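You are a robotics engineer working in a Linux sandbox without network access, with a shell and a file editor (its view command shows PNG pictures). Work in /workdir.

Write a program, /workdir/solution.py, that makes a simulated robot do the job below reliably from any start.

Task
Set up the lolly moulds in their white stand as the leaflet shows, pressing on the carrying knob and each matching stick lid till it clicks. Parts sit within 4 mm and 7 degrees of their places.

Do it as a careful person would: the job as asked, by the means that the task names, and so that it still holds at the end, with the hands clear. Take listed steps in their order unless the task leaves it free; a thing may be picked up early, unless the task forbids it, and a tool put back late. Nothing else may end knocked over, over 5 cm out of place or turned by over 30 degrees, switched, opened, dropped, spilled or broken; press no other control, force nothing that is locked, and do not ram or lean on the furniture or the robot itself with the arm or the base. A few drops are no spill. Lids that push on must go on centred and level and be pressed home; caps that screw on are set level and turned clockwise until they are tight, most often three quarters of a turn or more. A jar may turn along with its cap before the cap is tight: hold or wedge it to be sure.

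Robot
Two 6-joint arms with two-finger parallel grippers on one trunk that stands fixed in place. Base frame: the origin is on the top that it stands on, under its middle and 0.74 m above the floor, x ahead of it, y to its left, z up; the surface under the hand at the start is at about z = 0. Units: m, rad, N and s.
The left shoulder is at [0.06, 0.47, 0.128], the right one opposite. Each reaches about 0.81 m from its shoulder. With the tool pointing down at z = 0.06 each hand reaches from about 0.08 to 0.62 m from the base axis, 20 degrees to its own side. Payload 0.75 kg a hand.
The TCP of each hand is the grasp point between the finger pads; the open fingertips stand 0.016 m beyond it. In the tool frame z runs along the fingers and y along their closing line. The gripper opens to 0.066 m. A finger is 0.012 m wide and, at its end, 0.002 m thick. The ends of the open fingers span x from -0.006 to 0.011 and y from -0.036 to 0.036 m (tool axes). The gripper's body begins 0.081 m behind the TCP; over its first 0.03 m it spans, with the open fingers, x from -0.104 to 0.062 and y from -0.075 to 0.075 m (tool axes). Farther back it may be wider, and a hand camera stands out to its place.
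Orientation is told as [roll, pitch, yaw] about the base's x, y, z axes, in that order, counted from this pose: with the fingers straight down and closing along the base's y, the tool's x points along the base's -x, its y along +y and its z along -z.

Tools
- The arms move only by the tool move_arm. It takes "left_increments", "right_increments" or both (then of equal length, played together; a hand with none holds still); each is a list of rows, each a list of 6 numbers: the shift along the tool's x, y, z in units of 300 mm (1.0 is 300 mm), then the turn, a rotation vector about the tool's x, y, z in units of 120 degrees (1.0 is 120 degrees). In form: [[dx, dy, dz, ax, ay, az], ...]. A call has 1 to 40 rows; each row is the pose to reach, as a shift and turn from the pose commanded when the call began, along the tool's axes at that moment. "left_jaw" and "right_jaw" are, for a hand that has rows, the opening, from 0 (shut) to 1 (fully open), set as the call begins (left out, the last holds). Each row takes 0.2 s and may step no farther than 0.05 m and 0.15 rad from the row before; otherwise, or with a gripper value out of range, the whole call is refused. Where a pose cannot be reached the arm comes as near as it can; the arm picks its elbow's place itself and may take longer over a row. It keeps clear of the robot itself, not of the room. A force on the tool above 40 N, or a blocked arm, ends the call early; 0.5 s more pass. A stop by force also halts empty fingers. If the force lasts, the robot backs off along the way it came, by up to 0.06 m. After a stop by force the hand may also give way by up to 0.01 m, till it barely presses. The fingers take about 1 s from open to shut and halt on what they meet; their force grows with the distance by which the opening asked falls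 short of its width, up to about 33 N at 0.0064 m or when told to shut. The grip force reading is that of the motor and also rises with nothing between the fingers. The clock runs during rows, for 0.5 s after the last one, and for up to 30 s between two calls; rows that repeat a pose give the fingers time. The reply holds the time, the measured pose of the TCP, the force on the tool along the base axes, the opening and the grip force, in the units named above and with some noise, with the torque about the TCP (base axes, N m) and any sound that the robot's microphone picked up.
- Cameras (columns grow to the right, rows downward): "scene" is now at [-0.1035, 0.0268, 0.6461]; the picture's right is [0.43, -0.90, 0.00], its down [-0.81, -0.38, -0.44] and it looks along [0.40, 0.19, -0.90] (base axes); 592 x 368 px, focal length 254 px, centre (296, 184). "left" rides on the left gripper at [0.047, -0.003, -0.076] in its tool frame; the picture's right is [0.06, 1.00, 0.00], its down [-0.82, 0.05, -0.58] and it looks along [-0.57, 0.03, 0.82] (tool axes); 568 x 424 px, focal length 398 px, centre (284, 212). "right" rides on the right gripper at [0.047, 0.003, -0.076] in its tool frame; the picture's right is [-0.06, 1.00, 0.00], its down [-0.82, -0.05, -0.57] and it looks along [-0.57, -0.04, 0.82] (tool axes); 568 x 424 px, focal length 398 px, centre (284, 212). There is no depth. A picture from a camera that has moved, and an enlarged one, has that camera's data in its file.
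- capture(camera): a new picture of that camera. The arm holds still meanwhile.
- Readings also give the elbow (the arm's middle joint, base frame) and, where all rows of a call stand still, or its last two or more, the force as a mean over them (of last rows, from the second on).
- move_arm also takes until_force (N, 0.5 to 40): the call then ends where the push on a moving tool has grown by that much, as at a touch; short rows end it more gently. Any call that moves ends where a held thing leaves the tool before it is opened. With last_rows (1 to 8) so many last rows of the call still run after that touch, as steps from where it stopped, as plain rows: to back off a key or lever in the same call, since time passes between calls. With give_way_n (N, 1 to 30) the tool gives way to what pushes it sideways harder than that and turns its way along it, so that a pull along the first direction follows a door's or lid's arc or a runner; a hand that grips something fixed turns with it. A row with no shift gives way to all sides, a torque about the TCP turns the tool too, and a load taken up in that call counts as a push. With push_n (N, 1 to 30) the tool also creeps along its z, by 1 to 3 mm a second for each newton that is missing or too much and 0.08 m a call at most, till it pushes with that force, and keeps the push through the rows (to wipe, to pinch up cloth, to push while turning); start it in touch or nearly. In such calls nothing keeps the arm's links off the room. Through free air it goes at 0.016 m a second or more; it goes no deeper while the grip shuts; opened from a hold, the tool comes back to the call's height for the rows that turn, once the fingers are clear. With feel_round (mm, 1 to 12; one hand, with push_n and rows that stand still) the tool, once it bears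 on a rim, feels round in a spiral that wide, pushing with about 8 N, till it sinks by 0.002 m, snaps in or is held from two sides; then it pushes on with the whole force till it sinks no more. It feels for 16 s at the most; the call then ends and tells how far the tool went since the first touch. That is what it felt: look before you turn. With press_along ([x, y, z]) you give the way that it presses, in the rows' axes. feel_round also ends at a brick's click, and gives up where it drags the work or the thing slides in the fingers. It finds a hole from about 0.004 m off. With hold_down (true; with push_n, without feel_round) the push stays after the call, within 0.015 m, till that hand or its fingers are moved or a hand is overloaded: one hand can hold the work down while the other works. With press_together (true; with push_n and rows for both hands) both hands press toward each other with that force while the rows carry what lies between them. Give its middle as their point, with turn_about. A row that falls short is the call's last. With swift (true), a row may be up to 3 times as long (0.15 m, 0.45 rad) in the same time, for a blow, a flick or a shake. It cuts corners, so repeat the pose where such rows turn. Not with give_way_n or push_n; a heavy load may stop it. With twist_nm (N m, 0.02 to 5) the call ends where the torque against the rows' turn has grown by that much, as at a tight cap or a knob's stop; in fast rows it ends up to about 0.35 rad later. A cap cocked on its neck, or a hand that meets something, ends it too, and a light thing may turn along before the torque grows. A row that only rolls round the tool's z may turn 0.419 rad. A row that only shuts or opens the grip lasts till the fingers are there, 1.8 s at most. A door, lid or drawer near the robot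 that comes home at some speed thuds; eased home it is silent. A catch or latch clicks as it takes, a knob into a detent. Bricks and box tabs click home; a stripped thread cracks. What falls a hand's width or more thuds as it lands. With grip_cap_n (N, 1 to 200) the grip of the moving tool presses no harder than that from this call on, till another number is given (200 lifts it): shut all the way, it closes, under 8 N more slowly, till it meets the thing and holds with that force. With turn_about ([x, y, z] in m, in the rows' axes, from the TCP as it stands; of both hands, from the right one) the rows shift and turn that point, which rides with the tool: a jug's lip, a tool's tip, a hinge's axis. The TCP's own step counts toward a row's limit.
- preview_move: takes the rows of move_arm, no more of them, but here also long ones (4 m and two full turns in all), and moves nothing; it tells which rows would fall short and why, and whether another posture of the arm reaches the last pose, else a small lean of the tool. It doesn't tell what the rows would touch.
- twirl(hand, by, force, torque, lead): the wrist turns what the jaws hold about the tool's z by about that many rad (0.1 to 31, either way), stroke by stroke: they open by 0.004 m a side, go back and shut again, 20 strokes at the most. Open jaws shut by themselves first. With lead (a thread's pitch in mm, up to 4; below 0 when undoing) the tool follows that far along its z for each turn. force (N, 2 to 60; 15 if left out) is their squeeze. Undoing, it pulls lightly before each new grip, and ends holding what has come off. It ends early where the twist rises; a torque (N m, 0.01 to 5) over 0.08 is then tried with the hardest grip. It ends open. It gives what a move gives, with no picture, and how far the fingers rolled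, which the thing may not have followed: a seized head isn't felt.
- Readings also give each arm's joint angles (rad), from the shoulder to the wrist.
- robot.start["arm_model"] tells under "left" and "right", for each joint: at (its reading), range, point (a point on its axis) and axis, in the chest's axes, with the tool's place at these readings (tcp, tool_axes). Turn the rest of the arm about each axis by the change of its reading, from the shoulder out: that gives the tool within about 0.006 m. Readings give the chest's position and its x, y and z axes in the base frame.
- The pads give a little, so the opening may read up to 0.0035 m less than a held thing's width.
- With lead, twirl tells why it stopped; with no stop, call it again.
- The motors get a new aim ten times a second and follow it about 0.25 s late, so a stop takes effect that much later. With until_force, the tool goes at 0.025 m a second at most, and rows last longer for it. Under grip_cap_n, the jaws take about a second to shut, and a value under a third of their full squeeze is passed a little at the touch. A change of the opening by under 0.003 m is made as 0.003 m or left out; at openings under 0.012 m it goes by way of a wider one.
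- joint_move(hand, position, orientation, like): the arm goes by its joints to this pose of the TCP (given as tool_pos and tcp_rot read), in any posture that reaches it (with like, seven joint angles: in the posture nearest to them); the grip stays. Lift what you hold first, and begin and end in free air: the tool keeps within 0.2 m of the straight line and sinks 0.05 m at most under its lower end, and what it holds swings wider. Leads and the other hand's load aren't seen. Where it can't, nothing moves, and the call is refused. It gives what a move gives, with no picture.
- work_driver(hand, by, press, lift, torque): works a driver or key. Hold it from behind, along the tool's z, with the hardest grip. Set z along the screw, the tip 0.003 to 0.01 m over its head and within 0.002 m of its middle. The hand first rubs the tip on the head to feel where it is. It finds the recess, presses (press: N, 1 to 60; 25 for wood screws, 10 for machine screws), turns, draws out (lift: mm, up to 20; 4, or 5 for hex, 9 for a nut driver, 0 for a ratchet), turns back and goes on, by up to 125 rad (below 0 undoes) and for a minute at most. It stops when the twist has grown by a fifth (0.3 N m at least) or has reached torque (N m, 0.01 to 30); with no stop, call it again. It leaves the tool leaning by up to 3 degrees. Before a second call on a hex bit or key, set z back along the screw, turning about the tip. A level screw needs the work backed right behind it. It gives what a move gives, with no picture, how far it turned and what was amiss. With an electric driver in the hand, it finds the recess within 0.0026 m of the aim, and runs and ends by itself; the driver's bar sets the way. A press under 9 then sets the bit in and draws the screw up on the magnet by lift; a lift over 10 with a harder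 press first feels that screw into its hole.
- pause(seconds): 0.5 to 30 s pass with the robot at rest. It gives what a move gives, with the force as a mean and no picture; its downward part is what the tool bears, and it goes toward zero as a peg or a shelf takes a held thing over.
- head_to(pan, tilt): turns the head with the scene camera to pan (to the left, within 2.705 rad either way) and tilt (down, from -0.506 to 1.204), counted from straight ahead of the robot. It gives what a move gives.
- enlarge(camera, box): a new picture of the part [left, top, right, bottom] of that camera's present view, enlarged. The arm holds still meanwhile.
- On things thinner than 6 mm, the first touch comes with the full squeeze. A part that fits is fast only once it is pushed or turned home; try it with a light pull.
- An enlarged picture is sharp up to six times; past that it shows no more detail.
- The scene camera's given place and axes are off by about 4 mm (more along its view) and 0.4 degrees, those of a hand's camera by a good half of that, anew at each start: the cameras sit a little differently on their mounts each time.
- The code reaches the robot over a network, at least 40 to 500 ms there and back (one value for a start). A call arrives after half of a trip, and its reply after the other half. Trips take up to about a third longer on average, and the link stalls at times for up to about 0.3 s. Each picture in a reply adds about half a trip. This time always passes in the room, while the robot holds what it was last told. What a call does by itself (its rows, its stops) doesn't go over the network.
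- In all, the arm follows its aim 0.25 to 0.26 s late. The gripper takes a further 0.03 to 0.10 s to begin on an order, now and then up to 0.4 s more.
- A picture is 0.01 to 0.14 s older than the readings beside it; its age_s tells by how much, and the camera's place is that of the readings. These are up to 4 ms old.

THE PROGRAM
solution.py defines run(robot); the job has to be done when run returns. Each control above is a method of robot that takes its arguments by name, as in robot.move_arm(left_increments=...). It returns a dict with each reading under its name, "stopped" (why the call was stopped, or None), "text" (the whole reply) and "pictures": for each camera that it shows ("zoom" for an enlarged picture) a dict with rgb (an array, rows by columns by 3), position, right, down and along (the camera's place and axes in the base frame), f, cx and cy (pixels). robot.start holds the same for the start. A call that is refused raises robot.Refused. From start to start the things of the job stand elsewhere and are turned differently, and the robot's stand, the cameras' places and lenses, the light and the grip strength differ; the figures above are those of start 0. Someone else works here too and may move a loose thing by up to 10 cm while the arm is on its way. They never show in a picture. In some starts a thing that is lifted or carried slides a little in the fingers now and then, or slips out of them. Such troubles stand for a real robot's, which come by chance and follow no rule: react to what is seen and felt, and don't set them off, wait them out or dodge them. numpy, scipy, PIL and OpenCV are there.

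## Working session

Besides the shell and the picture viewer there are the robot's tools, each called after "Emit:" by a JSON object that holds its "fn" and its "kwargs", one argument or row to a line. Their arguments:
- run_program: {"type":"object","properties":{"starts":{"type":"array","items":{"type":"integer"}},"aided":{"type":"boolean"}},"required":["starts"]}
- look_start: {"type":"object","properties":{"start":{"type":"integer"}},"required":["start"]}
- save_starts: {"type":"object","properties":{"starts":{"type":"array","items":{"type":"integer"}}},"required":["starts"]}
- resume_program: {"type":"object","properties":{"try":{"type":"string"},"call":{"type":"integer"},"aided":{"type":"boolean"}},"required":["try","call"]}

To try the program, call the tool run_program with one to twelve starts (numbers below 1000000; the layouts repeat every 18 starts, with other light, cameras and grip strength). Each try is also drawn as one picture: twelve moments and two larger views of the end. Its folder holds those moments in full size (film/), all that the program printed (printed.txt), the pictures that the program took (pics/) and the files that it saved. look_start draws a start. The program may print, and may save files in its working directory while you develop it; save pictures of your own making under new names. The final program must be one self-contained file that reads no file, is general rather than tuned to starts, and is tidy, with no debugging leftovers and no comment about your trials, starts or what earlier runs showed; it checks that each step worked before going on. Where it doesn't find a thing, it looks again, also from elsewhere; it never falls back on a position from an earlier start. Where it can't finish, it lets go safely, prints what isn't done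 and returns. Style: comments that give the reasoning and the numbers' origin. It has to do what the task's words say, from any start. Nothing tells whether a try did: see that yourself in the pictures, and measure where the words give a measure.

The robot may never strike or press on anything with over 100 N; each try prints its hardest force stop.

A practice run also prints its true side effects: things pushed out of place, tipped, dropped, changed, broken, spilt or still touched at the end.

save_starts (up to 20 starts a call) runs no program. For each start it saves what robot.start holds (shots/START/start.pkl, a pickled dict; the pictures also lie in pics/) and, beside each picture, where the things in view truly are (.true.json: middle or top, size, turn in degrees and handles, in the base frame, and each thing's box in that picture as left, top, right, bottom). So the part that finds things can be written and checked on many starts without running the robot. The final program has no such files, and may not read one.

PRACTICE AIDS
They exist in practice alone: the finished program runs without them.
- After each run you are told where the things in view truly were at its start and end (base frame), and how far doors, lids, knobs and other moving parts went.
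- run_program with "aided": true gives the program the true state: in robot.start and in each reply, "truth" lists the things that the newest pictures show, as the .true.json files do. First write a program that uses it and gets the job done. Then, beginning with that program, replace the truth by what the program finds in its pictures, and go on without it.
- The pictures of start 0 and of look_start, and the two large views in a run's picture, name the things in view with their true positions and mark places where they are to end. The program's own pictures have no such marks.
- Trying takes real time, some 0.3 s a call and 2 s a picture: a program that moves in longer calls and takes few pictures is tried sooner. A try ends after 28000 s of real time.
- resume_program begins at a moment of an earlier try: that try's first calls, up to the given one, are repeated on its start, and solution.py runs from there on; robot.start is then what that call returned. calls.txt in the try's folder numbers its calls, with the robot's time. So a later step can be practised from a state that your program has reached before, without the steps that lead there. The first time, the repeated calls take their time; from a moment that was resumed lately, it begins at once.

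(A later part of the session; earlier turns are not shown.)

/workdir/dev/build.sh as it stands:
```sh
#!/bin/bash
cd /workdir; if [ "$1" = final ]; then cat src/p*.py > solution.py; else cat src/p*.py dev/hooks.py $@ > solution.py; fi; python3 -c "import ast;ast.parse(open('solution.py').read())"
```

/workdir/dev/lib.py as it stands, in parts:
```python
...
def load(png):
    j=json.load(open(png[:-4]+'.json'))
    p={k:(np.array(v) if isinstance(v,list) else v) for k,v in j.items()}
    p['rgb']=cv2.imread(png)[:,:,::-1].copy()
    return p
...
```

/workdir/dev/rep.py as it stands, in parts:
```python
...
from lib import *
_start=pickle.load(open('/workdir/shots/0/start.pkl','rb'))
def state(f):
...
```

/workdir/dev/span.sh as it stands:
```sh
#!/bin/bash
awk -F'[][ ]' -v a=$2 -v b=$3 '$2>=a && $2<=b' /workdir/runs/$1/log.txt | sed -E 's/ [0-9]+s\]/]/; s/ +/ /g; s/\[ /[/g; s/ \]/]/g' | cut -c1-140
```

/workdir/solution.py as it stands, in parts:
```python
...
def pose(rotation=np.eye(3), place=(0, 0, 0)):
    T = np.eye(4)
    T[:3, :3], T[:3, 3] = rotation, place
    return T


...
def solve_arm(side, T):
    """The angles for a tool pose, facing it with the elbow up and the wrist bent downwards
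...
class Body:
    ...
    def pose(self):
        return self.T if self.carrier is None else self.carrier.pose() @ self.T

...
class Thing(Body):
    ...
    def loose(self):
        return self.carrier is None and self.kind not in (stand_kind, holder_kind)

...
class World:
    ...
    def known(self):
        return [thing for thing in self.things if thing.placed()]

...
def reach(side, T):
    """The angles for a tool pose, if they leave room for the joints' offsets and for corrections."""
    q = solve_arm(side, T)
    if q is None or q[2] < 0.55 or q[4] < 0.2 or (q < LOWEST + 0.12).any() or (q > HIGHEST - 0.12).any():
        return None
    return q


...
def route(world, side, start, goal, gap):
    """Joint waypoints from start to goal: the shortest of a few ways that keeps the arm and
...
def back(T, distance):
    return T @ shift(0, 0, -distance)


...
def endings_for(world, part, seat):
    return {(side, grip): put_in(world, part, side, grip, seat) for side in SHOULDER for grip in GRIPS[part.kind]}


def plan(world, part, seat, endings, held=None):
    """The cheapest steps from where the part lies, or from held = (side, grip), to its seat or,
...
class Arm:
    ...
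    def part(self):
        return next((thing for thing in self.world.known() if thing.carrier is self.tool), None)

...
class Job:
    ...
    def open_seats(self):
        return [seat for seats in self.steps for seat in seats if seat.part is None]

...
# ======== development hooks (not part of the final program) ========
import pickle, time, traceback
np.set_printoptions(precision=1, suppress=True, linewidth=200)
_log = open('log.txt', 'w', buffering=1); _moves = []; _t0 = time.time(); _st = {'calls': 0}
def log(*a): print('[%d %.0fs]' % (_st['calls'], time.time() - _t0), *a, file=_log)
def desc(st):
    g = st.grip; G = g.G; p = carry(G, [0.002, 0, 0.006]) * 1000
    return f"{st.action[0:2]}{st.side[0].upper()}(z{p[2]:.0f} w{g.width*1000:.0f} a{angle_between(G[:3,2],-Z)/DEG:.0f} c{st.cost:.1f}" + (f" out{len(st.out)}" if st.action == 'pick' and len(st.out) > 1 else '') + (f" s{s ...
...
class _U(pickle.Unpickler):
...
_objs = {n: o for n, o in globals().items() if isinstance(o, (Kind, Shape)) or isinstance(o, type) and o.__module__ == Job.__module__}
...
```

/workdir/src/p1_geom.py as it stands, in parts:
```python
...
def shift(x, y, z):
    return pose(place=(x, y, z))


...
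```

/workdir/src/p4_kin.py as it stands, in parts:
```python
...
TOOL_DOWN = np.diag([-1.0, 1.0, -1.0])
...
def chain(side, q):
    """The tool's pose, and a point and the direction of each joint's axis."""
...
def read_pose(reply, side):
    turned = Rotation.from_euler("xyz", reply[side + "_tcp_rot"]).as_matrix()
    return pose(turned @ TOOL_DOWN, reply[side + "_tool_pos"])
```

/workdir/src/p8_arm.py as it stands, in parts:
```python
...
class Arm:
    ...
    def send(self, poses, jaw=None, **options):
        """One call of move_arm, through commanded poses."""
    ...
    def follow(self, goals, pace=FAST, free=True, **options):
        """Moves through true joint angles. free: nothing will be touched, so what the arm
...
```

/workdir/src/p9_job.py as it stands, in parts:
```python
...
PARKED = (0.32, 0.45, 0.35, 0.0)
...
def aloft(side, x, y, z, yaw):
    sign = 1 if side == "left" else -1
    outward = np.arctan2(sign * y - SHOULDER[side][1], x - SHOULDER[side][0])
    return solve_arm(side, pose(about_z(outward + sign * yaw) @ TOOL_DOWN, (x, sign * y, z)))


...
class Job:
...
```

View /workdir/tmp/a.png

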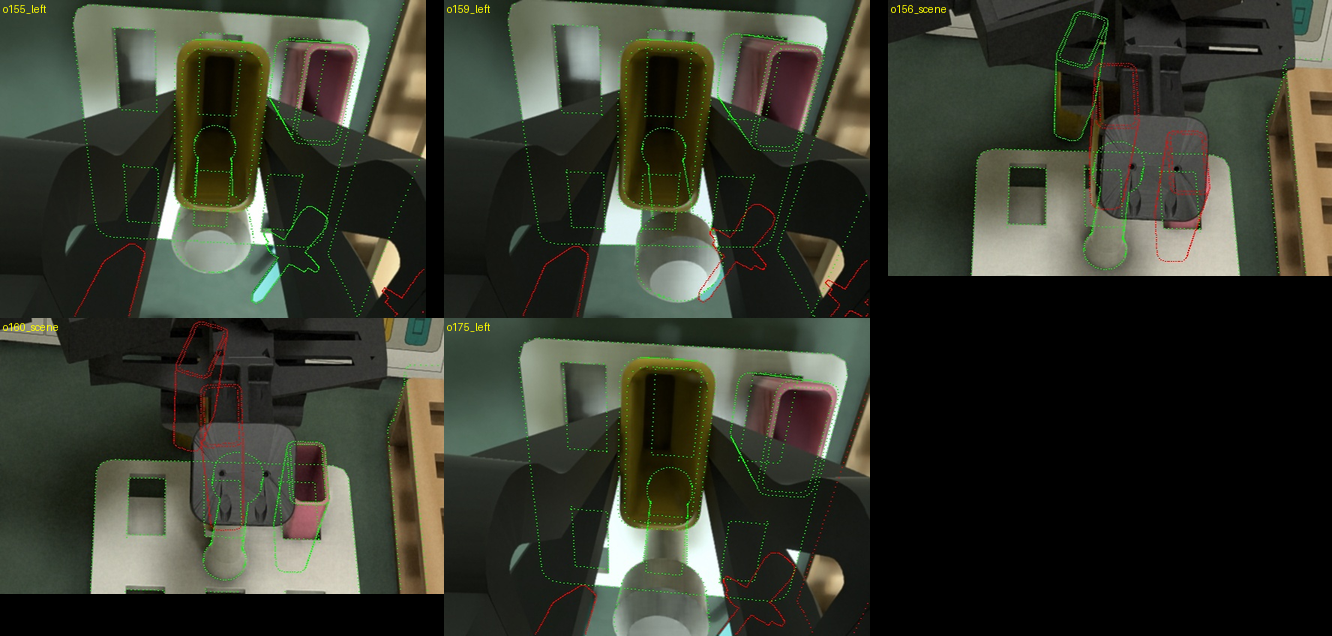

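```bash
cd /workdir && dev/span.sh 023_start30 865 912 | grep -v "regain.*False\|look.*scene" | cut -c1-120 | head -42; dev/span.sh 023_start30 946 1014 | grep -v "regain.*False" | cut -c1-130
```

```text
[865] pink lid piR(z-27 w11 a75 c1.8) [289. -266. 16.]
[866] mv l len 501 err [-1.2 1.1 2.] 0.2deg F [5.4 -0.7 4.6]
[867] mv r len 298 err [-131.9 -182.2 346.8] 128.9deg F [0.9 0. -3.6]
[868] look right 0 pink lid: unseen
[871] mv r len 460 err [-104.5 -212.9 322.9] 112.4deg F [2.2 1.3 3.5]
[872] look right 0 pink lid: unseen
[875] mv r len 402 err [-129.2 -141.9 332.2] 125.2deg F [-0.6 2. 1.8]
[879] mv r len 384 err [10. -167.9 211.7] 90.7deg F [-2.9 0.6 -1.8]
[879] SETBACK something is in the way of the right hand
[880] mv r len 227 err [-74.6 -13.6 21.5] 24.7deg F [-0.3 2.6 -6.5]
[884] pink lid piR(z2 w54 a90 c2.3) [289. -266. 16.]
[885] mv r len 464 err [-228.6 -201.2 353.7] 48.1deg F [-1.4 -0.4 1.5]
[886] look right 0 pink lid: unseen
[887] SETBACK the right arm can't reach
[888] mv r len 0 err [-7.7 20.6 1.7] 2.1deg F [0.5 -1.9 -3.2]
[892] pink lid piR(z-27 w11 a90 c2.3) [289. -266. 16.]
[895] mv r len 474 err [-230.4 -154.4 373.6] 171.7deg F [0.6 -1.3 4.6]
[896] look right 0 pink lid: unseen
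[900] mv r len 488 err [-258.3 -147. 370.4] 157.3deg F [1.1 -1.5 4.2]
[901] look right 0 pink lid: unseen
[906] mv r len 476 err [-221.5 -122.1 288.] 128.7deg F [0.8 -1.5 3.2]
[910] mv r len 383 err [-239.4 -101.5 229.7] 115.7deg F [1.8 -0.1 -0.7]
[910] SETBACK something is in the way of the right hand
[911] mv r len 182 err [-97.7 -66.8 -99.] 13.6deg F [-1.3 0. -6.3]
[946] look scene 8 pink lid: 0.96 MOVED [11.2 -3.2 1.3][-0.8 -1. -1.5]
[946] pink lid piR(z-27 w11 a75 c4.6) [288. -266. 17.]
[949] mv r len 329 err [-13.7 91.4 160.5] 41.4deg F [-0.5 0.6 2.9]
[950] look right 5 pink lid: unseen
[951] look scene 2 pink lid: 1.00 [0.1 -0.1 -0.2][-0.5 0.3 0.]
[952] mv r len 218 err [-1.9 50.6 50.4] 14.2deg F [-4.2 -1.2 0.3]
[953] look right 1 teal lid: 0.50 MOVED [-0.8 1.8 2.2][-4.7 0.4 1.]; pink lid: unseen
[954] mv r len 72 err [-2.9 15.5 14.8] 4.0deg F [-5.1 -2.5 -0.6]
[955] mv r len 22 err [-0.9 6.1 3.7] 1.4deg F [-4.2 -1.2 -0.5]
[956] mv r len 7 err [-0.4 1.7 1.2] 0.2deg F [-5.4 -1.7 0.2]
[958] mv r len 31 err [-0.5 0.1 -0.8] 0.4deg F [0.5 1.1 3.2]
[959] jaws r 0 -> 9.9
[960] mv r len 90 err [-0.3 0.1 1.4] 0.4deg F [-0.6 1. -4.3]
[961] look right 2 wood holder: 0.57 MOVED [-0.8 6.4 -0.][0.2 0.1 1.2]; pink lid: 1.00 [-5.6 2. 0.4][1. -0.3 3.6]
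[961] pink lid taL(z17 w11 a0 c3.4) [311. -292. 101.]
[962] mv r len 294 err [-1.2 0.5 0.9] 0.7deg F [-2.6 -5.5 -2.3]
[963] look right 3 S pink lid: 0.94 [-0.1 -0. 0.1][0.2 0.2 -0.1]
[964] mv l len 395 err [-0.1 -1.9 2.3] 0.7deg F [-1.5 2.7 -0.3]
[965] look right 3 S pink lid: 0.97 [-0. -0. 0.1][0.1 0. -0.1]
[966] look left 2 S pink lid: 0.54 [-0.1 -0. 0.6][-0.1 -0.1 0.]
[967] mv l len 39 err [0.7 1.6 -2.6] 0.4deg F [-0.2 -0.2 3.5]
[968] look left 1 pink lid: 0.62 [-0. 0.1 0.][-0.1 -0.1 0.1]
[969] mv l len 7 err [-0.7 -0.1 0.3] 0.3deg F [-4.8 5.3 -3.3]
[970] mv l len 31 err [0.6 -0.2 -0.2] 0.2deg F [0.8 0.3 2.2]
[971] jaws l 0 -> 11.1
[972] jaws r 0.035 -> 34.8
[973] mv r len 70 err [0.5 -1.5 -0.8] 0.5deg F [0.2 1.5 -3.7]
[974] look left 1 pink lid: 0.97 [7.1 0.2 -1.6][1. 4. 0.3]
[975] look right 8 S pink lid: unseen
[975] pink lid puL(z16 w11 a4 c1.5) [275. 4. 242.]
[976] mv r len 402 err [-2.2 1.3 0.7] 0.5deg F [1.4 0.6 -2.5]
[977] mv l len 65 err [-0.6 0. -0.2] 0.0deg F [-2. 9.5 0.5]
[978] look left 1 pink lid: 0.97 [0.8 0. -0.6][0.4 0.9 0.3]
[979] look scene 4 wood holder: 1.00 MOVED [0.1 -6.2 -0.1][-1.6 -0. -1.7]; pink mould: 0.58 MOVED [-3.1 1.2 -0.][1.8 4.9 -0.8]; pi
[980] mv l len 70 err [0.8 1.8 -3.] 0.3deg F [3.2 -10.6 1.3]
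[981] look left 1 pink lid: 0.99 [0.2 -0. -0.2][0.1 0.3 0.3]
[982] look scene 3 S pink lid: unseen
[983] mv l len 4 err [0. 0.1 0.1] 0.1deg F [-3.5 7.9 -0.6]
[984] mv l len 42 err [0.3 -3.4 27.7] 2.9deg F [0.3 -0.9 28.1]
[985] reply stopped in row 9 (left hand): the force on the tool passed its limit at 46 N (the readings are from after the stop); t
[985] SETBACK the left arm was stopped in row 9 (left hand): the force on the tool passed its limit at 46 N (the readings are from
[986] jaws l 0 -> 11.1
[987] mv l len 15 err [-0.2 -3.5 9.7] 1.6deg F [-2.7 8.7 -0.5]
[988] look left 1 pink lid: 1.00 [0.1 -0. -0.2][0.2 -0. 0.]
[988] pink lid puL(z16 w11 a5 c1.9) [209. 32. 167.]
[989] mv l len 60 err [-1.3 -1.5 10.2] 1.5deg F [-3.7 9. -3.3]
[990] look left 1 pink lid: 0.96 [0.1 0. -0.1][0.1 0.1 -0.]
[991] look scene 3 pink lid: unseen
[992] mv l len 81 err [0.3 1.1 1.7] 0.5deg F [2.7 -8.5 1.1]
[993] look left 1 pink lid: 0.95 [0.1 0. -0.][0.1 0. -0.]
[994] look scene 3 S pink lid: unseen
[996] mv l len 44 err [1.4 -3.9 27.9] 2.9deg F [-1.7 3.8 30.6]
[997] reply stopped in row 9 (left hand): the force on the tool passed its limit at 45 N (the readings are from after the stop); t
[997] SETBACK the left arm was stopped in row 9 (left hand): the force on the tool passed its limit at 45 N (the readings are from
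[998] jaws l 0 -> 11.1
[999] mv l len 14 err [0.5 -2.2 8.1] 1.1deg F [-2. 8.1 -0.1]
[1000] look left 1 pink lid: 0.94 [0.1 0. -0.][0.1 -0.1 -0.]
[1000] pink lid puL(z16 w11 a5 c2.0) [210. 33. 165.]
[1001] mv l len 62 err [2. -0.3 8.8] 1.4deg F [-3.5 8.5 -0.5]
[1002] look left 1 pink lid: 0.97 [0. 0. -0.][0. -0.1 -0.]
[1003] look scene 2 pink lid: unseen
[1003] SETBACK the white stand isn't where it was
[1004] jaws l 0 -> 11.1
[1005] look left 1 pink lid: 0.97 [0. 0. -0.][0. -0.1 -0.]
[1009] look scene 1 pink lid: unseen
[1009] search scene [('white stand', False)]
[1010] mv l len 440 err [0.1 -1.8 0.7] 0.6deg F [5.5 -1.2 3.3]
[1014] look scene 2 pink lid: 0.98 [-0.2 0. -0.7][-0.1 -1.5 -0.1]
[1014] search scene [('white stand', array([280., -5., 34.]))]
[1014] LAY pink lid
```

```bash
cd /workdir && dev/span.sh 023_start30 826 866 | grep "mv r\|jaws r"; sed -n '864,870p' runs/023_start30/calls.txt | cut -c1-400; cat > tmp/t30.py <<'EOF'
import sys; sys.path[:0]=['dev']
from lib import *
for n in sorted(glob.glob('runs/023_start30/s*.pkl')):
    k=int(n.split('/s')[-1][:-4])
    if 815<k<890:
        D=pickle.load(open(n,'rb')); r=D['world']['tools']['right'][0]
        if k<835 or k>860: print(k,D['name'],r,chain('right',r)[0][:3,3])
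EOF
python3 tmp/t30.py
```

```text
[831] jaws r 0.035 -> 34.8
[832] mv r len 70 err [-0.5 0.3 0.6] 0.5deg F [0.1 1. -3.4]
[835] mv r len 393 err [-1.5 1.3 -0.6] 0.2deg F [1. 0.6 -3.5]
864 1097.8 s enlarge
865 1097.9 s enlarge
866 1105.9 s move_arm
867 1107.9 s move_arm
868 1108.0 s capture
869 1108.1 s enlarge
870 1110.8 s move_arm
816 right [ 1.04 -0.39  2.58 -0.24  0.91 -1.64] [ 0.19 -0.32  0.06]
820 right [ 1.12 -0.52  2.46 -0.21  1.17 -1.63] [ 0.18 -0.32  0.11]
822 right [ 0.96  0.06  1.66  0.6   0.83 -0.86] [ 0.27 -0.02  0.24]
824 right [ 0.96  0.07  1.65  0.6   0.83 -0.86] [ 0.27 -0.02  0.24]
825 left [ 0.96  0.07  1.65  0.6   0.83 -0.86] [ 0.27 -0.02  0.24]
827 left [ 0.96  0.07  1.65  0.6   0.83 -0.86] [ 0.27 -0.02  0.24]
833 left [ 0.88 -0.08  1.66  0.59  0.98 -0.85] [ 0.27 -0.07  0.29]
834 right [ 0.88 -0.08  1.66  0.59  0.98 -0.85] [ 0.27 -0.07  0.29]
861 left [ 0.07 -0.27  1.42  0.02  1.98  0.03] [ 0.31 -0.45  0.36]
865 scene [ 0.07 -0.27  1.42  0.02  1.98  0.03] [ 0.31 -0.45  0.36]
868 right [-0.13 -0.78  1.41  0.12  1.99 -0.09] [ 0.17 -0.46  0.45]
869 scene [-0.2  -0.79  1.41  0.16  2.   -0.14] [ 0.17 -0.46  0.45]
872 right [-1.3  -0.89  1.82  0.75  2.13 -1.19] [ 0.18 -0.47  0.38]
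884 scene [-3.08 -0.59  1.31  0.61  3.05 -2.11] [ 0.1  -0.48  0.48]
886 right [-2.99 -0.6   1.32  0.54  2.92 -2.07] [ 0.09 -0.49  0.46]
887 scene [-2.99 -0.6   1.32  0.53  2.92 -2.08] [ 0.08 -0.49  0.46]Traceback (most recent call last):
  File "/workdir/tmp/t30.py", line 4, in <module>
    k=int(n.split('/s')[-1][:-4])
ValueError: invalid literal for int() with base 10: 'urvey'
```

```bash
cd /workdir && ls runs/023_start30/j08*.pkl; cat > dev/jb.py <<'EOF'
import sys,os,pickle
def loadjob(path):
    """load a pickled job with the solution of its run (or the current one)"""
    import types
    src=open('/workdir/solution.py').read().replace("open('log.txt', 'w', buffering=1)","sys.stdout").replace('import pickle, time, traceback','import pickle, time, traceback, sys')
    m=types.ModuleType('sol'); sys.modules['sol']=m; exec(compile(src,'solution.py','exec'),m.__dict__); m.DUMP=False
    class R: start=pickle.load(open('/workdir/shots/0/start.pkl','rb')); Refused=RuntimeError
    m._objs['robot']=R()
    return m,m._U(open(path,'rb')).load()
EOF
cat > tmp/t30b.py <<'EOF'
import sys; sys.path[:0]=['dev']
from jb import *
m,job=loadjob('runs/023_start30/j0861.pkl'); globals().update({k:v for k,v in m.__dict__.items() if not k.startswith('__')})
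np.set_printoptions(precision=2)
arm=job.arms['right']; W=job.world
print(arm.q, solve_arm('right',arm.aim), arm.aim)
seat=job.open_seats()[0]; part=[t for t in W.known() if t.loose()][0]
E=endings_for(W,part,seat.pose()); st=plan(W,part,seat.pose(),E)[0]; print(desc(st))
goal=reach('right',back(part.pose()@st.G,st.far)); print(goal)
for q in route(W,'right',arm.q,goal,st.gap): print(q,chain('right',q)[0][:3,3])
EOF
OMP_NUM_THREADS=1 python3 tmp/t30b.py
```

```text
runs/023_start30/j0807.pkl
runs/023_start30/j0820.pkl
runs/023_start30/j0834.pkl
runs/023_start30/j0861.pkl
runs/023_start30/j0880.pkl
runs/023_start30/j0888.pkl
[ 0.08 -0.26  1.42 -0.    1.97  0.01] [ 0.07 -0.28  1.41  0.01  1.98  0.03] [[-1.   -0.05  0.02  0.31]
 [-0.05  1.    0.02 -0.45]
 [-0.03  0.01 -1.    0.36]
 [ 0.    0.    0.    1.  ]]
piR(z-27 w11 a75 c1.8)
[ 0.37  0.01  2.06  0.47  1.29 -2.12]
[ 0.08 -0.84  1.42 -0.    1.97  0.01] [ 0.15 -0.46  0.46]
[ 0.37 -0.11  1.68  0.45  1.74 -1.9 ] [ 0.3  -0.28  0.26]
[ 0.37  0.01  2.06  0.47  1.29 -2.12] [ 0.3  -0.28  0.11]
```

```bash
cd /workdir && cat > tmp/x_sing.py <<'EOF'
def run(robot):
    job=Job(robot); arm=job.arms['right']; last={}
    mv=robot.move_arm
    class R:
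        Refused=robot.Refused
        def move_arm(s,**k):
            r=mv(**k); last['r']=r; last['n']=len(k['right_increments']); return r
    arm.robot=R()
    def show(t):
        r=last['r']; print(t,'rows',last['n'],'t',r['time'],r['stopped'],r['right_tool_pos'],r['right_joint angles'],'aim',arm.aim[:3,3].round(3).tolist(),{k:v for k,v in r.items() if k not in robot.start and 'mean' not in k})
    arm.follow([aloft('right',*PARKED)]); show('park')
    try: arm.follow([np.array([0.08,-0.84,1.42,0,1.97,0.01]),np.array([0.37,-0.11,1.68,0.45,1.74,-1.9])],free=False)
    except Setback as e: print(e)
    show('sing')
    for i in range(2):
        arm.send([arm.aim]*3); show('hold')
    T=read_pose(last['r'],'right')
    r=robot.joint_move(hand='right',position=[0.3,-0.45,0.35],orientation=[0,0,0],like=[0.08,-0.26,0,1.42,0,1.97,0.01]); last['r']=r; arm.aim=pose(TOOL_DOWN,(0.3,-0.45,0.35)); show('jm')
    arm.send([arm.aim]*2); show('hold')
    arm.send([shift(0.04*k,0,0)@arm.aim for k in range(1,13)]+[shift(0.04*k,0,0)@arm.aim for k in range(11,5,-1)]); show('far')
    arm.send([arm.aim]*2); show('hold')
EOF
dev/build.sh tmp/x_sing.py
```

```text
(no output)
```

Emit:
{"fn": "run_program", "kwargs": {
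  "starts": [0]
}}

```text
start 0: the program ran to its end; ended at 17 s after 8 calls; force stops 0; side effects: none; picture: runs/025_start0/film.png
truly, at the start (base frame, m): lolly stand middle [0.334, 0.222, 0.032], turned 6.0 degrees; pink lolly mould middle [0.338, 0.54, 0.043], turned -83.0 degrees; yellow lolly mould middle [0.323, 0.397, 0.043], turned 54.0 degrees; teal lolly mould middle [0.295, 0.339, 0.043], turned -85.0 degrees; teal lolly mould middle [0.465, 0.232, 0.043], turned -152.0 degrees; yellow lolly mould middle [0.212, 0.367, 0.043], turned -15.0 degrees; pink lolly mould middle [0.426, 0.44, 0.043], turned -177.0 degrees; pink stick lid middle [0.288, -0.14, 0.017], turned 86.0 degrees; yellow stick lid middle [0.418, -0.113, 0.017], turned -66.0 degrees; teal stick lid middle [0.157, 0.021, 0.017], turned -58.0 degrees; teal stick lid middle [0.228, -0.061, 0.017], turned -132.0 degrees; yellow stick lid middle [0.327, 0.09, 0.015], turned -74.0 degrees; pink stick lid middle [0.191, 0.124, 0.017], turned -107.0 degrees; carrying knob middle [0.453, 0.098, 0.014], turned -172.0 degrees; press base middle [0.353, -0.5, 0.02], turned -90.0 degrees; guide post middle [0.413, -0.302, 0.099], turned -90.0 degrees
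truly, at the end (base frame, m): lolly stand middle [0.334, 0.222, 0.032], turned 6.0 degrees; pink lolly mould middle [0.338, 0.54, 0.043], turned -83.0 degrees; yellow lolly mould middle [0.323, 0.397, 0.043], turned 54.0 degrees; teal lolly mould middle [0.295, 0.339, 0.043], turned -85.0 degrees; teal lolly mould middle [0.465, 0.232, 0.043], turned -152.0 degrees; yellow lolly mould middle [0.212, 0.367, 0.043], turned -15.0 degrees; pink lolly mould middle [0.426, 0.44, 0.043], turned -177.0 degrees; pink stick lid middle [0.288, -0.14, 0.017], turned 86.0 degrees; yellow stick lid middle [0.418, -0.113, 0.017], turned -66.0 degrees; teal stick lid middle [0.157, 0.021, 0.017], turned -58.0 degrees; teal stick lid middle [0.228, -0.061, 0.017], turned -132.0 degrees; yellow stick lid middle [0.327, 0.09, 0.015], turned -74.0 degrees; pink stick lid middle [0.191, 0.124, 0.017], turned -107.0 degrees; carrying knob middle [0.453, 0.098, 0.014], turned -172.0 degrees; cheese press leaflet middle [0.627, -0.5, 0.133], turned -90.0 degrees; guide post middle [0.413, -0.302, 0.099], turned -90.0 degrees
park rows 6 t 2.1 None [0.3212, -0.4505, 0.3503] [0.073, -0.241, 0.0, 1.412, 0.002, 1.974, 0.003] aim [0.318, -0.449, 0.359] {"right joints allow a turn about the tool's z of": [2.967, -2.967]}
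sing rows 25 t 7.8 None [0.3015, -0.2865, 0.2545] [0.367, -0.112, 0.0, 1.684, 0.445, 1.742, -1.906] aim [0.301, -0.282, 0.258] {"right joints allow a turn about the tool's z of": [4.887, -1.047]}
hold rows 3 t 9.1 None [0.3014, -0.2864, 0.2543] [0.367, -0.112, 0.0, 1.684, 0.445, 1.742, -1.906] aim [0.301, -0.282, 0.258] {"right joints allow a turn about the tool's z of": [4.887, -1.047]}
hold rows 3 t 10.4 None [0.3013, -0.2863, 0.2541] [0.368, -0.112, 0.0, 1.686, 0.445, 1.74, -1.906] aim [0.301, -0.282, 0.258] {"right joints allow a turn about the tool's z of": [4.887, -1.047]}
jm rows 3 t 12.8 None [0.3018, -0.4482, 0.3421] [0.089, -0.297, 0.0, 1.494, 0.002, 1.972, 0.079] aim [0.3, -0.45, 0.35] {}
hold rows 2 t 13.9 None [0.3018, -0.4483, 0.3423] [0.089, -0.297, 0.0, 1.494, 0.002, 1.974, 0.08] aim [0.3, -0.45, 0.35] {"right joints allow a turn about the tool's z of": [2.967, -3.142]}
far rows 18 t 15.6 None [0.4857, -0.4465, 0.3427] [0.054, 0.447, 0.0, 0.524, 0.002, 2.194, 0.056] aim [0.54, -0.45, 0.35] {'right hand out of reach, approached as far as the arm can': 'row 5 (row 5: joint 5 at its end (1 is at the shoulder); short by 0.019 m and 0.0 rad)', "right joints allow a turn about the tool's z of": [2.967, -2.967]}
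hold rows 2 t 16.7 None [0.4859, -0.4467, 0.3429] [0.054, 0.449, 0.0, 0.52, 0.002, 2.196, 0.054] aim [0.54, -0.45, 0.35] {"right joints allow a turn about the tool's z of": [2.967, -2.967]}
```

```bash
cd /workdir && ls && wc -l src/*.py dev/hooks.py && cat dev/build.sh && ls runs | tail -8
```

```text
dev
pics
runs
shots
solution.py
src
start0
tmp
   184 src/p1_geom.py
   123 src/p2_shapes.py
   197 src/p3_view.py
    63 src/p4_kin.py
   460 src/p5_world.py
   217 src/p6_space.py
   383 src/p7_plan.py
   209 src/p8_arm.py
   586 src/p9_job.py
   110 dev/hooks.py
  2532 total
#!/bin/bash
cd /workdir; if [ "$1" = final ]; then cat src/p*.py > solution.py; else cat src/p*.py dev/hooks.py $@ > solution.py; fi; python3 -c "import ast;ast.parse(open('solution.py').read())"
023_start21
023_start26
023_start28
023_start29
023_start30
023_start31
023_start32
025_start0
```

```bash
cd /workdir && cat src/p8_arm.py
```

```text
# --------------------------------------------------------------------------------------
# Moving a soft arm. Goals are true joint angles; commands allow for offsets, sag and friction
# --------------------------------------------------------------------------------------

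ROW_SHIFT, ROW_TURN, MOST_ROWS = 0.3, 120 * DEG, 40  # the units and the limit of move_arm
FAST, SLOW = 0.04, 0.008                             # m a row; a row takes 0.2 s

# A joint rests SAG per metre of the hand's leverage below its command, and trails a moving
# command by DRAG, plus DRAG_LOADED per metre of leverage (rad). These and the joints'
# STIFFNESS (N m a rad) are fitted to the arms' readings.
SAG = np.array([0, 38, 33, 88, 71, 0]) * 1e-3
DRAG = np.array([4.7, 0, 7.6, 1.6, 1.5, 3.9]) * 1e-3
DRAG_LOADED = np.array([0, 24, 0, 0, 0, 0]) * 1e-3
STIFFNESS = np.array([68, 195, 170, 39, 39, 20])


def leverage(side, q):
    tool, points, axes = chain(side, q)
    return -np.cross(axes, carry(tool, (0, 0, -0.11)) - points)[:, 2]


def trail(side, q, heading):
    """Reading less command, for joints that last moved in the directions 'heading'."""
    arm = leverage(side, q)
    return SAG * arm - heading * (DRAG + DRAG_LOADED * np.abs(arm))


def row(aim, T):
    step = inv(aim) @ T
    return [float(value) for value in np.r_[step[:3, 3] / ROW_SHIFT, rotvec(step) / ROW_TURN]]


class Setback(Exception):
    """A step didn't work as meant; the job looks again and tries anew."""


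class Arm:
    """aim: the pose last commanded, which rows count from. heading: the way each joint last
    moved. escape: where to draw back to if the present step goes wrong."""

    def __init__(self, robot, world, side, arms):
        self.robot, self.world, self.side, self.arms = robot, world, side, arms
        self.tool, self.heading = world.tools[side], np.zeros(6)
        self.grip, self.escape, self.clicked = None, None, False
        self.note(robot.start)
        self.aim = chain(side, self.command_for(self.q))[0]

    def note(self, reply):
        self.tool.read = solve_arm(self.side, read_pose(reply, self.side))
        self.force, self.gap = np.array(reply[self.side + "_force"]), reply[self.side + "_finger_gap"]
        self.world.set_gap(self.side, self.gap)

    @property
    def q(self):
        return self.tool.read + self.tool.offset

    def pose(self):
        return self.tool.pose()

    def part(self):
        return next((thing for thing in self.world.known() if thing.carrier is self.tool), None)

    def grips(self):
        """Is the part between the pads? They give a little, and it may sit askew."""
        return -5 * MM < self.gap - self.grip.width < 5 * MM

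    def send(self, poses, jaw=None, **options):
        """One call of move_arm, through commanded poses."""
        options[self.side + "_increments"] = [row(self.aim, T) for T in poses]
        if jaw is not None:
            options[self.side + "_jaw"] = float(np.clip(jaw / FULL_GAP, 0, 1))
        try:
            reply = self.robot.move_arm(**options)
        except self.robot.Refused as refusal:
            raise Setback(f"a move of the {self.side} arm was refused: {refusal}") from refusal
        for arm in self.arms.values():
            arm.note(reply)
        self.clicked |= any(word in str(reply.get("heard")) for word in ("snap", "click"))
        self.aim = poses[-1]
        if reply["stopped"]:
            self.aim, self.heading = read_pose(reply, self.side), np.zeros(6)
            raise Setback(f"the {self.side} arm was {reply['stopped']}")

    def steer(self, commands, pace, rests=1, **options):
        """Sends rows that lead through commanded joint angles, and rows to come to rest in."""
        commands = [solve_arm(self.side, self.aim)] + commands
        fine = [chain(self.side, a + (b - a) * k / count)[0] for a, b in zip(commands, commands[1:])
                for count in [int(np.abs(b - a).max() / 0.01) + 1] for k in range(1, count + 1)]
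        poses = [self.aim]
        for T, after in zip(fine, fine[1:]):
            distance, angle = apart(poses[-1], after)
            if distance > pace or angle > 3.3 * pace:
                poses.append(T)
        poses = poses[1:] + [fine[-1]] * (1 + rests)
        for first in range(0, len(poses), MOST_ROWS):
            self.send(poses[first:first + MOST_ROWS], **options)

    def nudge(self, step):
        """Changes the joints' commands by a step; those left at zero stay stuck where they are."""
        self.heading = np.where(step != 0, np.sign(step), self.heading)
        self.steer([solve_arm(self.side, self.aim) + step], SLOW / 2, rests=0)

    def command_for(self, q):
        read = q - self.tool.offset
        return read - trail(self.side, read, self.heading)

    def follow(self, goals, pace=FAST, free=True, **options):
        """Moves through true joint angles. free: nothing will be touched, so what the arm
        ends short of its goal can be put down to its joints."""
        begin, commands = self.q, []
        for here, goal in zip([begin] + goals, goals):
            # Friction is taken up before a leg, so that all joints set off together.
            self.heading = np.where(np.abs(goal - here) > 0.0015, np.sign(goal - here), self.heading)
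            commands += [self.command_for(here), self.command_for(goal)]
        self.steer(commands, pace, **options)
        if free:
            missed = np.where(np.abs(self.q - begin) > 0.002, 0.7, 0.5) * (self.q - goals[-1])
            self.aim = chain(self.side, commands[-1] + missed)[0]
        if np.abs(self.q - begin).max() > 0.3:
            self.world.drift(self.side)

    def travel(self, goal, gap=None):
        """Goes to true joint angles through free air."""
        if goal is None:
            raise Setback(f"the {self.side} arm can't reach")
        self.escape = None
        self.follow(route(self.world, self.side, self.q, goal, max(gap or 0, self.gap)), jaw=gap)

    def slide(self, *poses, pace=2 * SLOW, **options):
        """Moves the tool in straight lines through true poses."""
        goals, here = [], self.pose()
        for T in poses:
            move = between(here, T)
            count = int(max(np.linalg.norm(move[:3]) / 0.02, np.linalg.norm(move[3:]) / 0.08)) + 1
            goals += [solve_arm(self.side, nudged(here, move * k / count)) for k in range(1, count + 1)]
            here = T
        if any(q is None for q in goals) or np.abs(np.diff([self.q] + goals, axis=0)).max() > 1.5:
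            raise Setback(f"the {self.side} arm can't reach")
        self.follow(goals, pace, **options)

    def motions(self, point):
        """How each joint shifts and turns a point of the tool (tool axes)."""
        return lever(self.pose()[:3, :3] @ point) @ jacobian(self.side, self.q)

    def settle(self, T, point=(0, 0, 0), axis=None, within=1.0 * MM):
        """Brings a point (tool axes) onto the line along 'axis' through its place at pose T. The
        last of the error is left to the wrist. It sticks and slips by about 1 mm at the
        fingers, so each nudge is a fresh draw, and the demand eases as they go on."""
        axis = T[:3, 2] if axis is None else axis
        across = np.eye(3) - np.outer(axis, axis)
        for attempt in range(9):
            miss, twist = carry(T, point) - carry(self.pose(), point), between(self.pose(), T)[3:]
            if attempt > 1 and np.linalg.norm(miss) > 8 * MM:  # twice what friction explains
                raise Setback(f"something is in the way of the {self.side} hand")
            if attempt < 4 and (np.linalg.norm(miss) > 3.5 * MM or np.linalg.norm(twist) > 1.5 * DEG):
                self.slide(T, pace=SLOW)
            elif np.linalg.norm(across @ miss) > within * (1 + attempt / 8):
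                J = self.motions(point)[:, 3:]
                # A degree of tilt counts as much as half a millimetre.
                step = np.linalg.lstsq(np.vstack([across @ J[:3], 0.03 * J[3:]]),
                                       np.r_[across @ miss, 0.03 * twist], rcond=None)[0]
                self.nudge(np.r_[0, 0, 0, 0.8 * step.clip(-0.03, 0.03)])
            else:
                break

    def wrist_step(self, point, move):
        """The step of the wrist's joints that shifts a point of the tool sideways without turning it."""
        J = self.motions(point)[:, 3:]
        return np.r_[0, 0, 0, np.linalg.solve(J[[0, 1, 5]], np.r_[move[:2], 0]).clip(-0.04, 0.04)]

    def sink(self, point, rim, depth, lag):
        """Lowers a point of the tool to a depth under a rim by the shoulder alone, so that no other
        joint slips. False if it lands on the rim: it then falls behind its command by 'lag'."""
        level = rim - depth
        rate, height, behind = self.motions(point)[2, 1], carry(self.pose(), point)[2], None
        slack = 2 * np.abs(trail(self.side, self.q, 1) - trail(self.side, self.q, 0))[1] * (self.heading[1] < 0)
        while height > level:
            if behind is not None and behind > lag + max(0, height - rim):
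                return False
            step = max(0.7 * (height - level), lag / 2)
            self.nudge((slack - step / rate) * np.eye(6)[1])
            before, height, slack = height, carry(self.pose(), point)[2], 0.0
            # What the first step falls short by may just be friction that wasn't taken up yet.
            short = step - (before - height)
            behind = min(short, 0) / 2 if behind is None or short < 0.4 * step else behind + short
        return True

    def jaws(self, gap, **options):
        self.send([self.aim] * 2, jaw=gap, **options)

    def press(self, T, point):
        """Pushes straight down at a point of the tool, harder and harder till it clicks, and
        keeps the tool turned as in T. A command that merely lay lower would bend the wrist, so
        each joint gets the lead that its share of the force needs. The robot stops at 40 N."""
        self.heading[:], righting = 0, np.zeros(3)
        for force in range(10, 47, 4):
            if self.clicked or np.linalg.norm(self.force) > 33:
                break
            J, twist = self.motions(point), between(self.pose(), T)[3:]
            righting += 0.4 * twist
            self.steer([self.command_for(self.q) - J[2] * force / STIFFNESS
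                        + np.linalg.solve(J, np.r_[0, 0, 0, righting + twist / 2])], SLOW, rests=2)

    def relax(self):
        """Takes all load off the tool, leaving it where it is."""
        self.heading[:] = 0
        self.steer([self.command_for(self.q)], SLOW)
```

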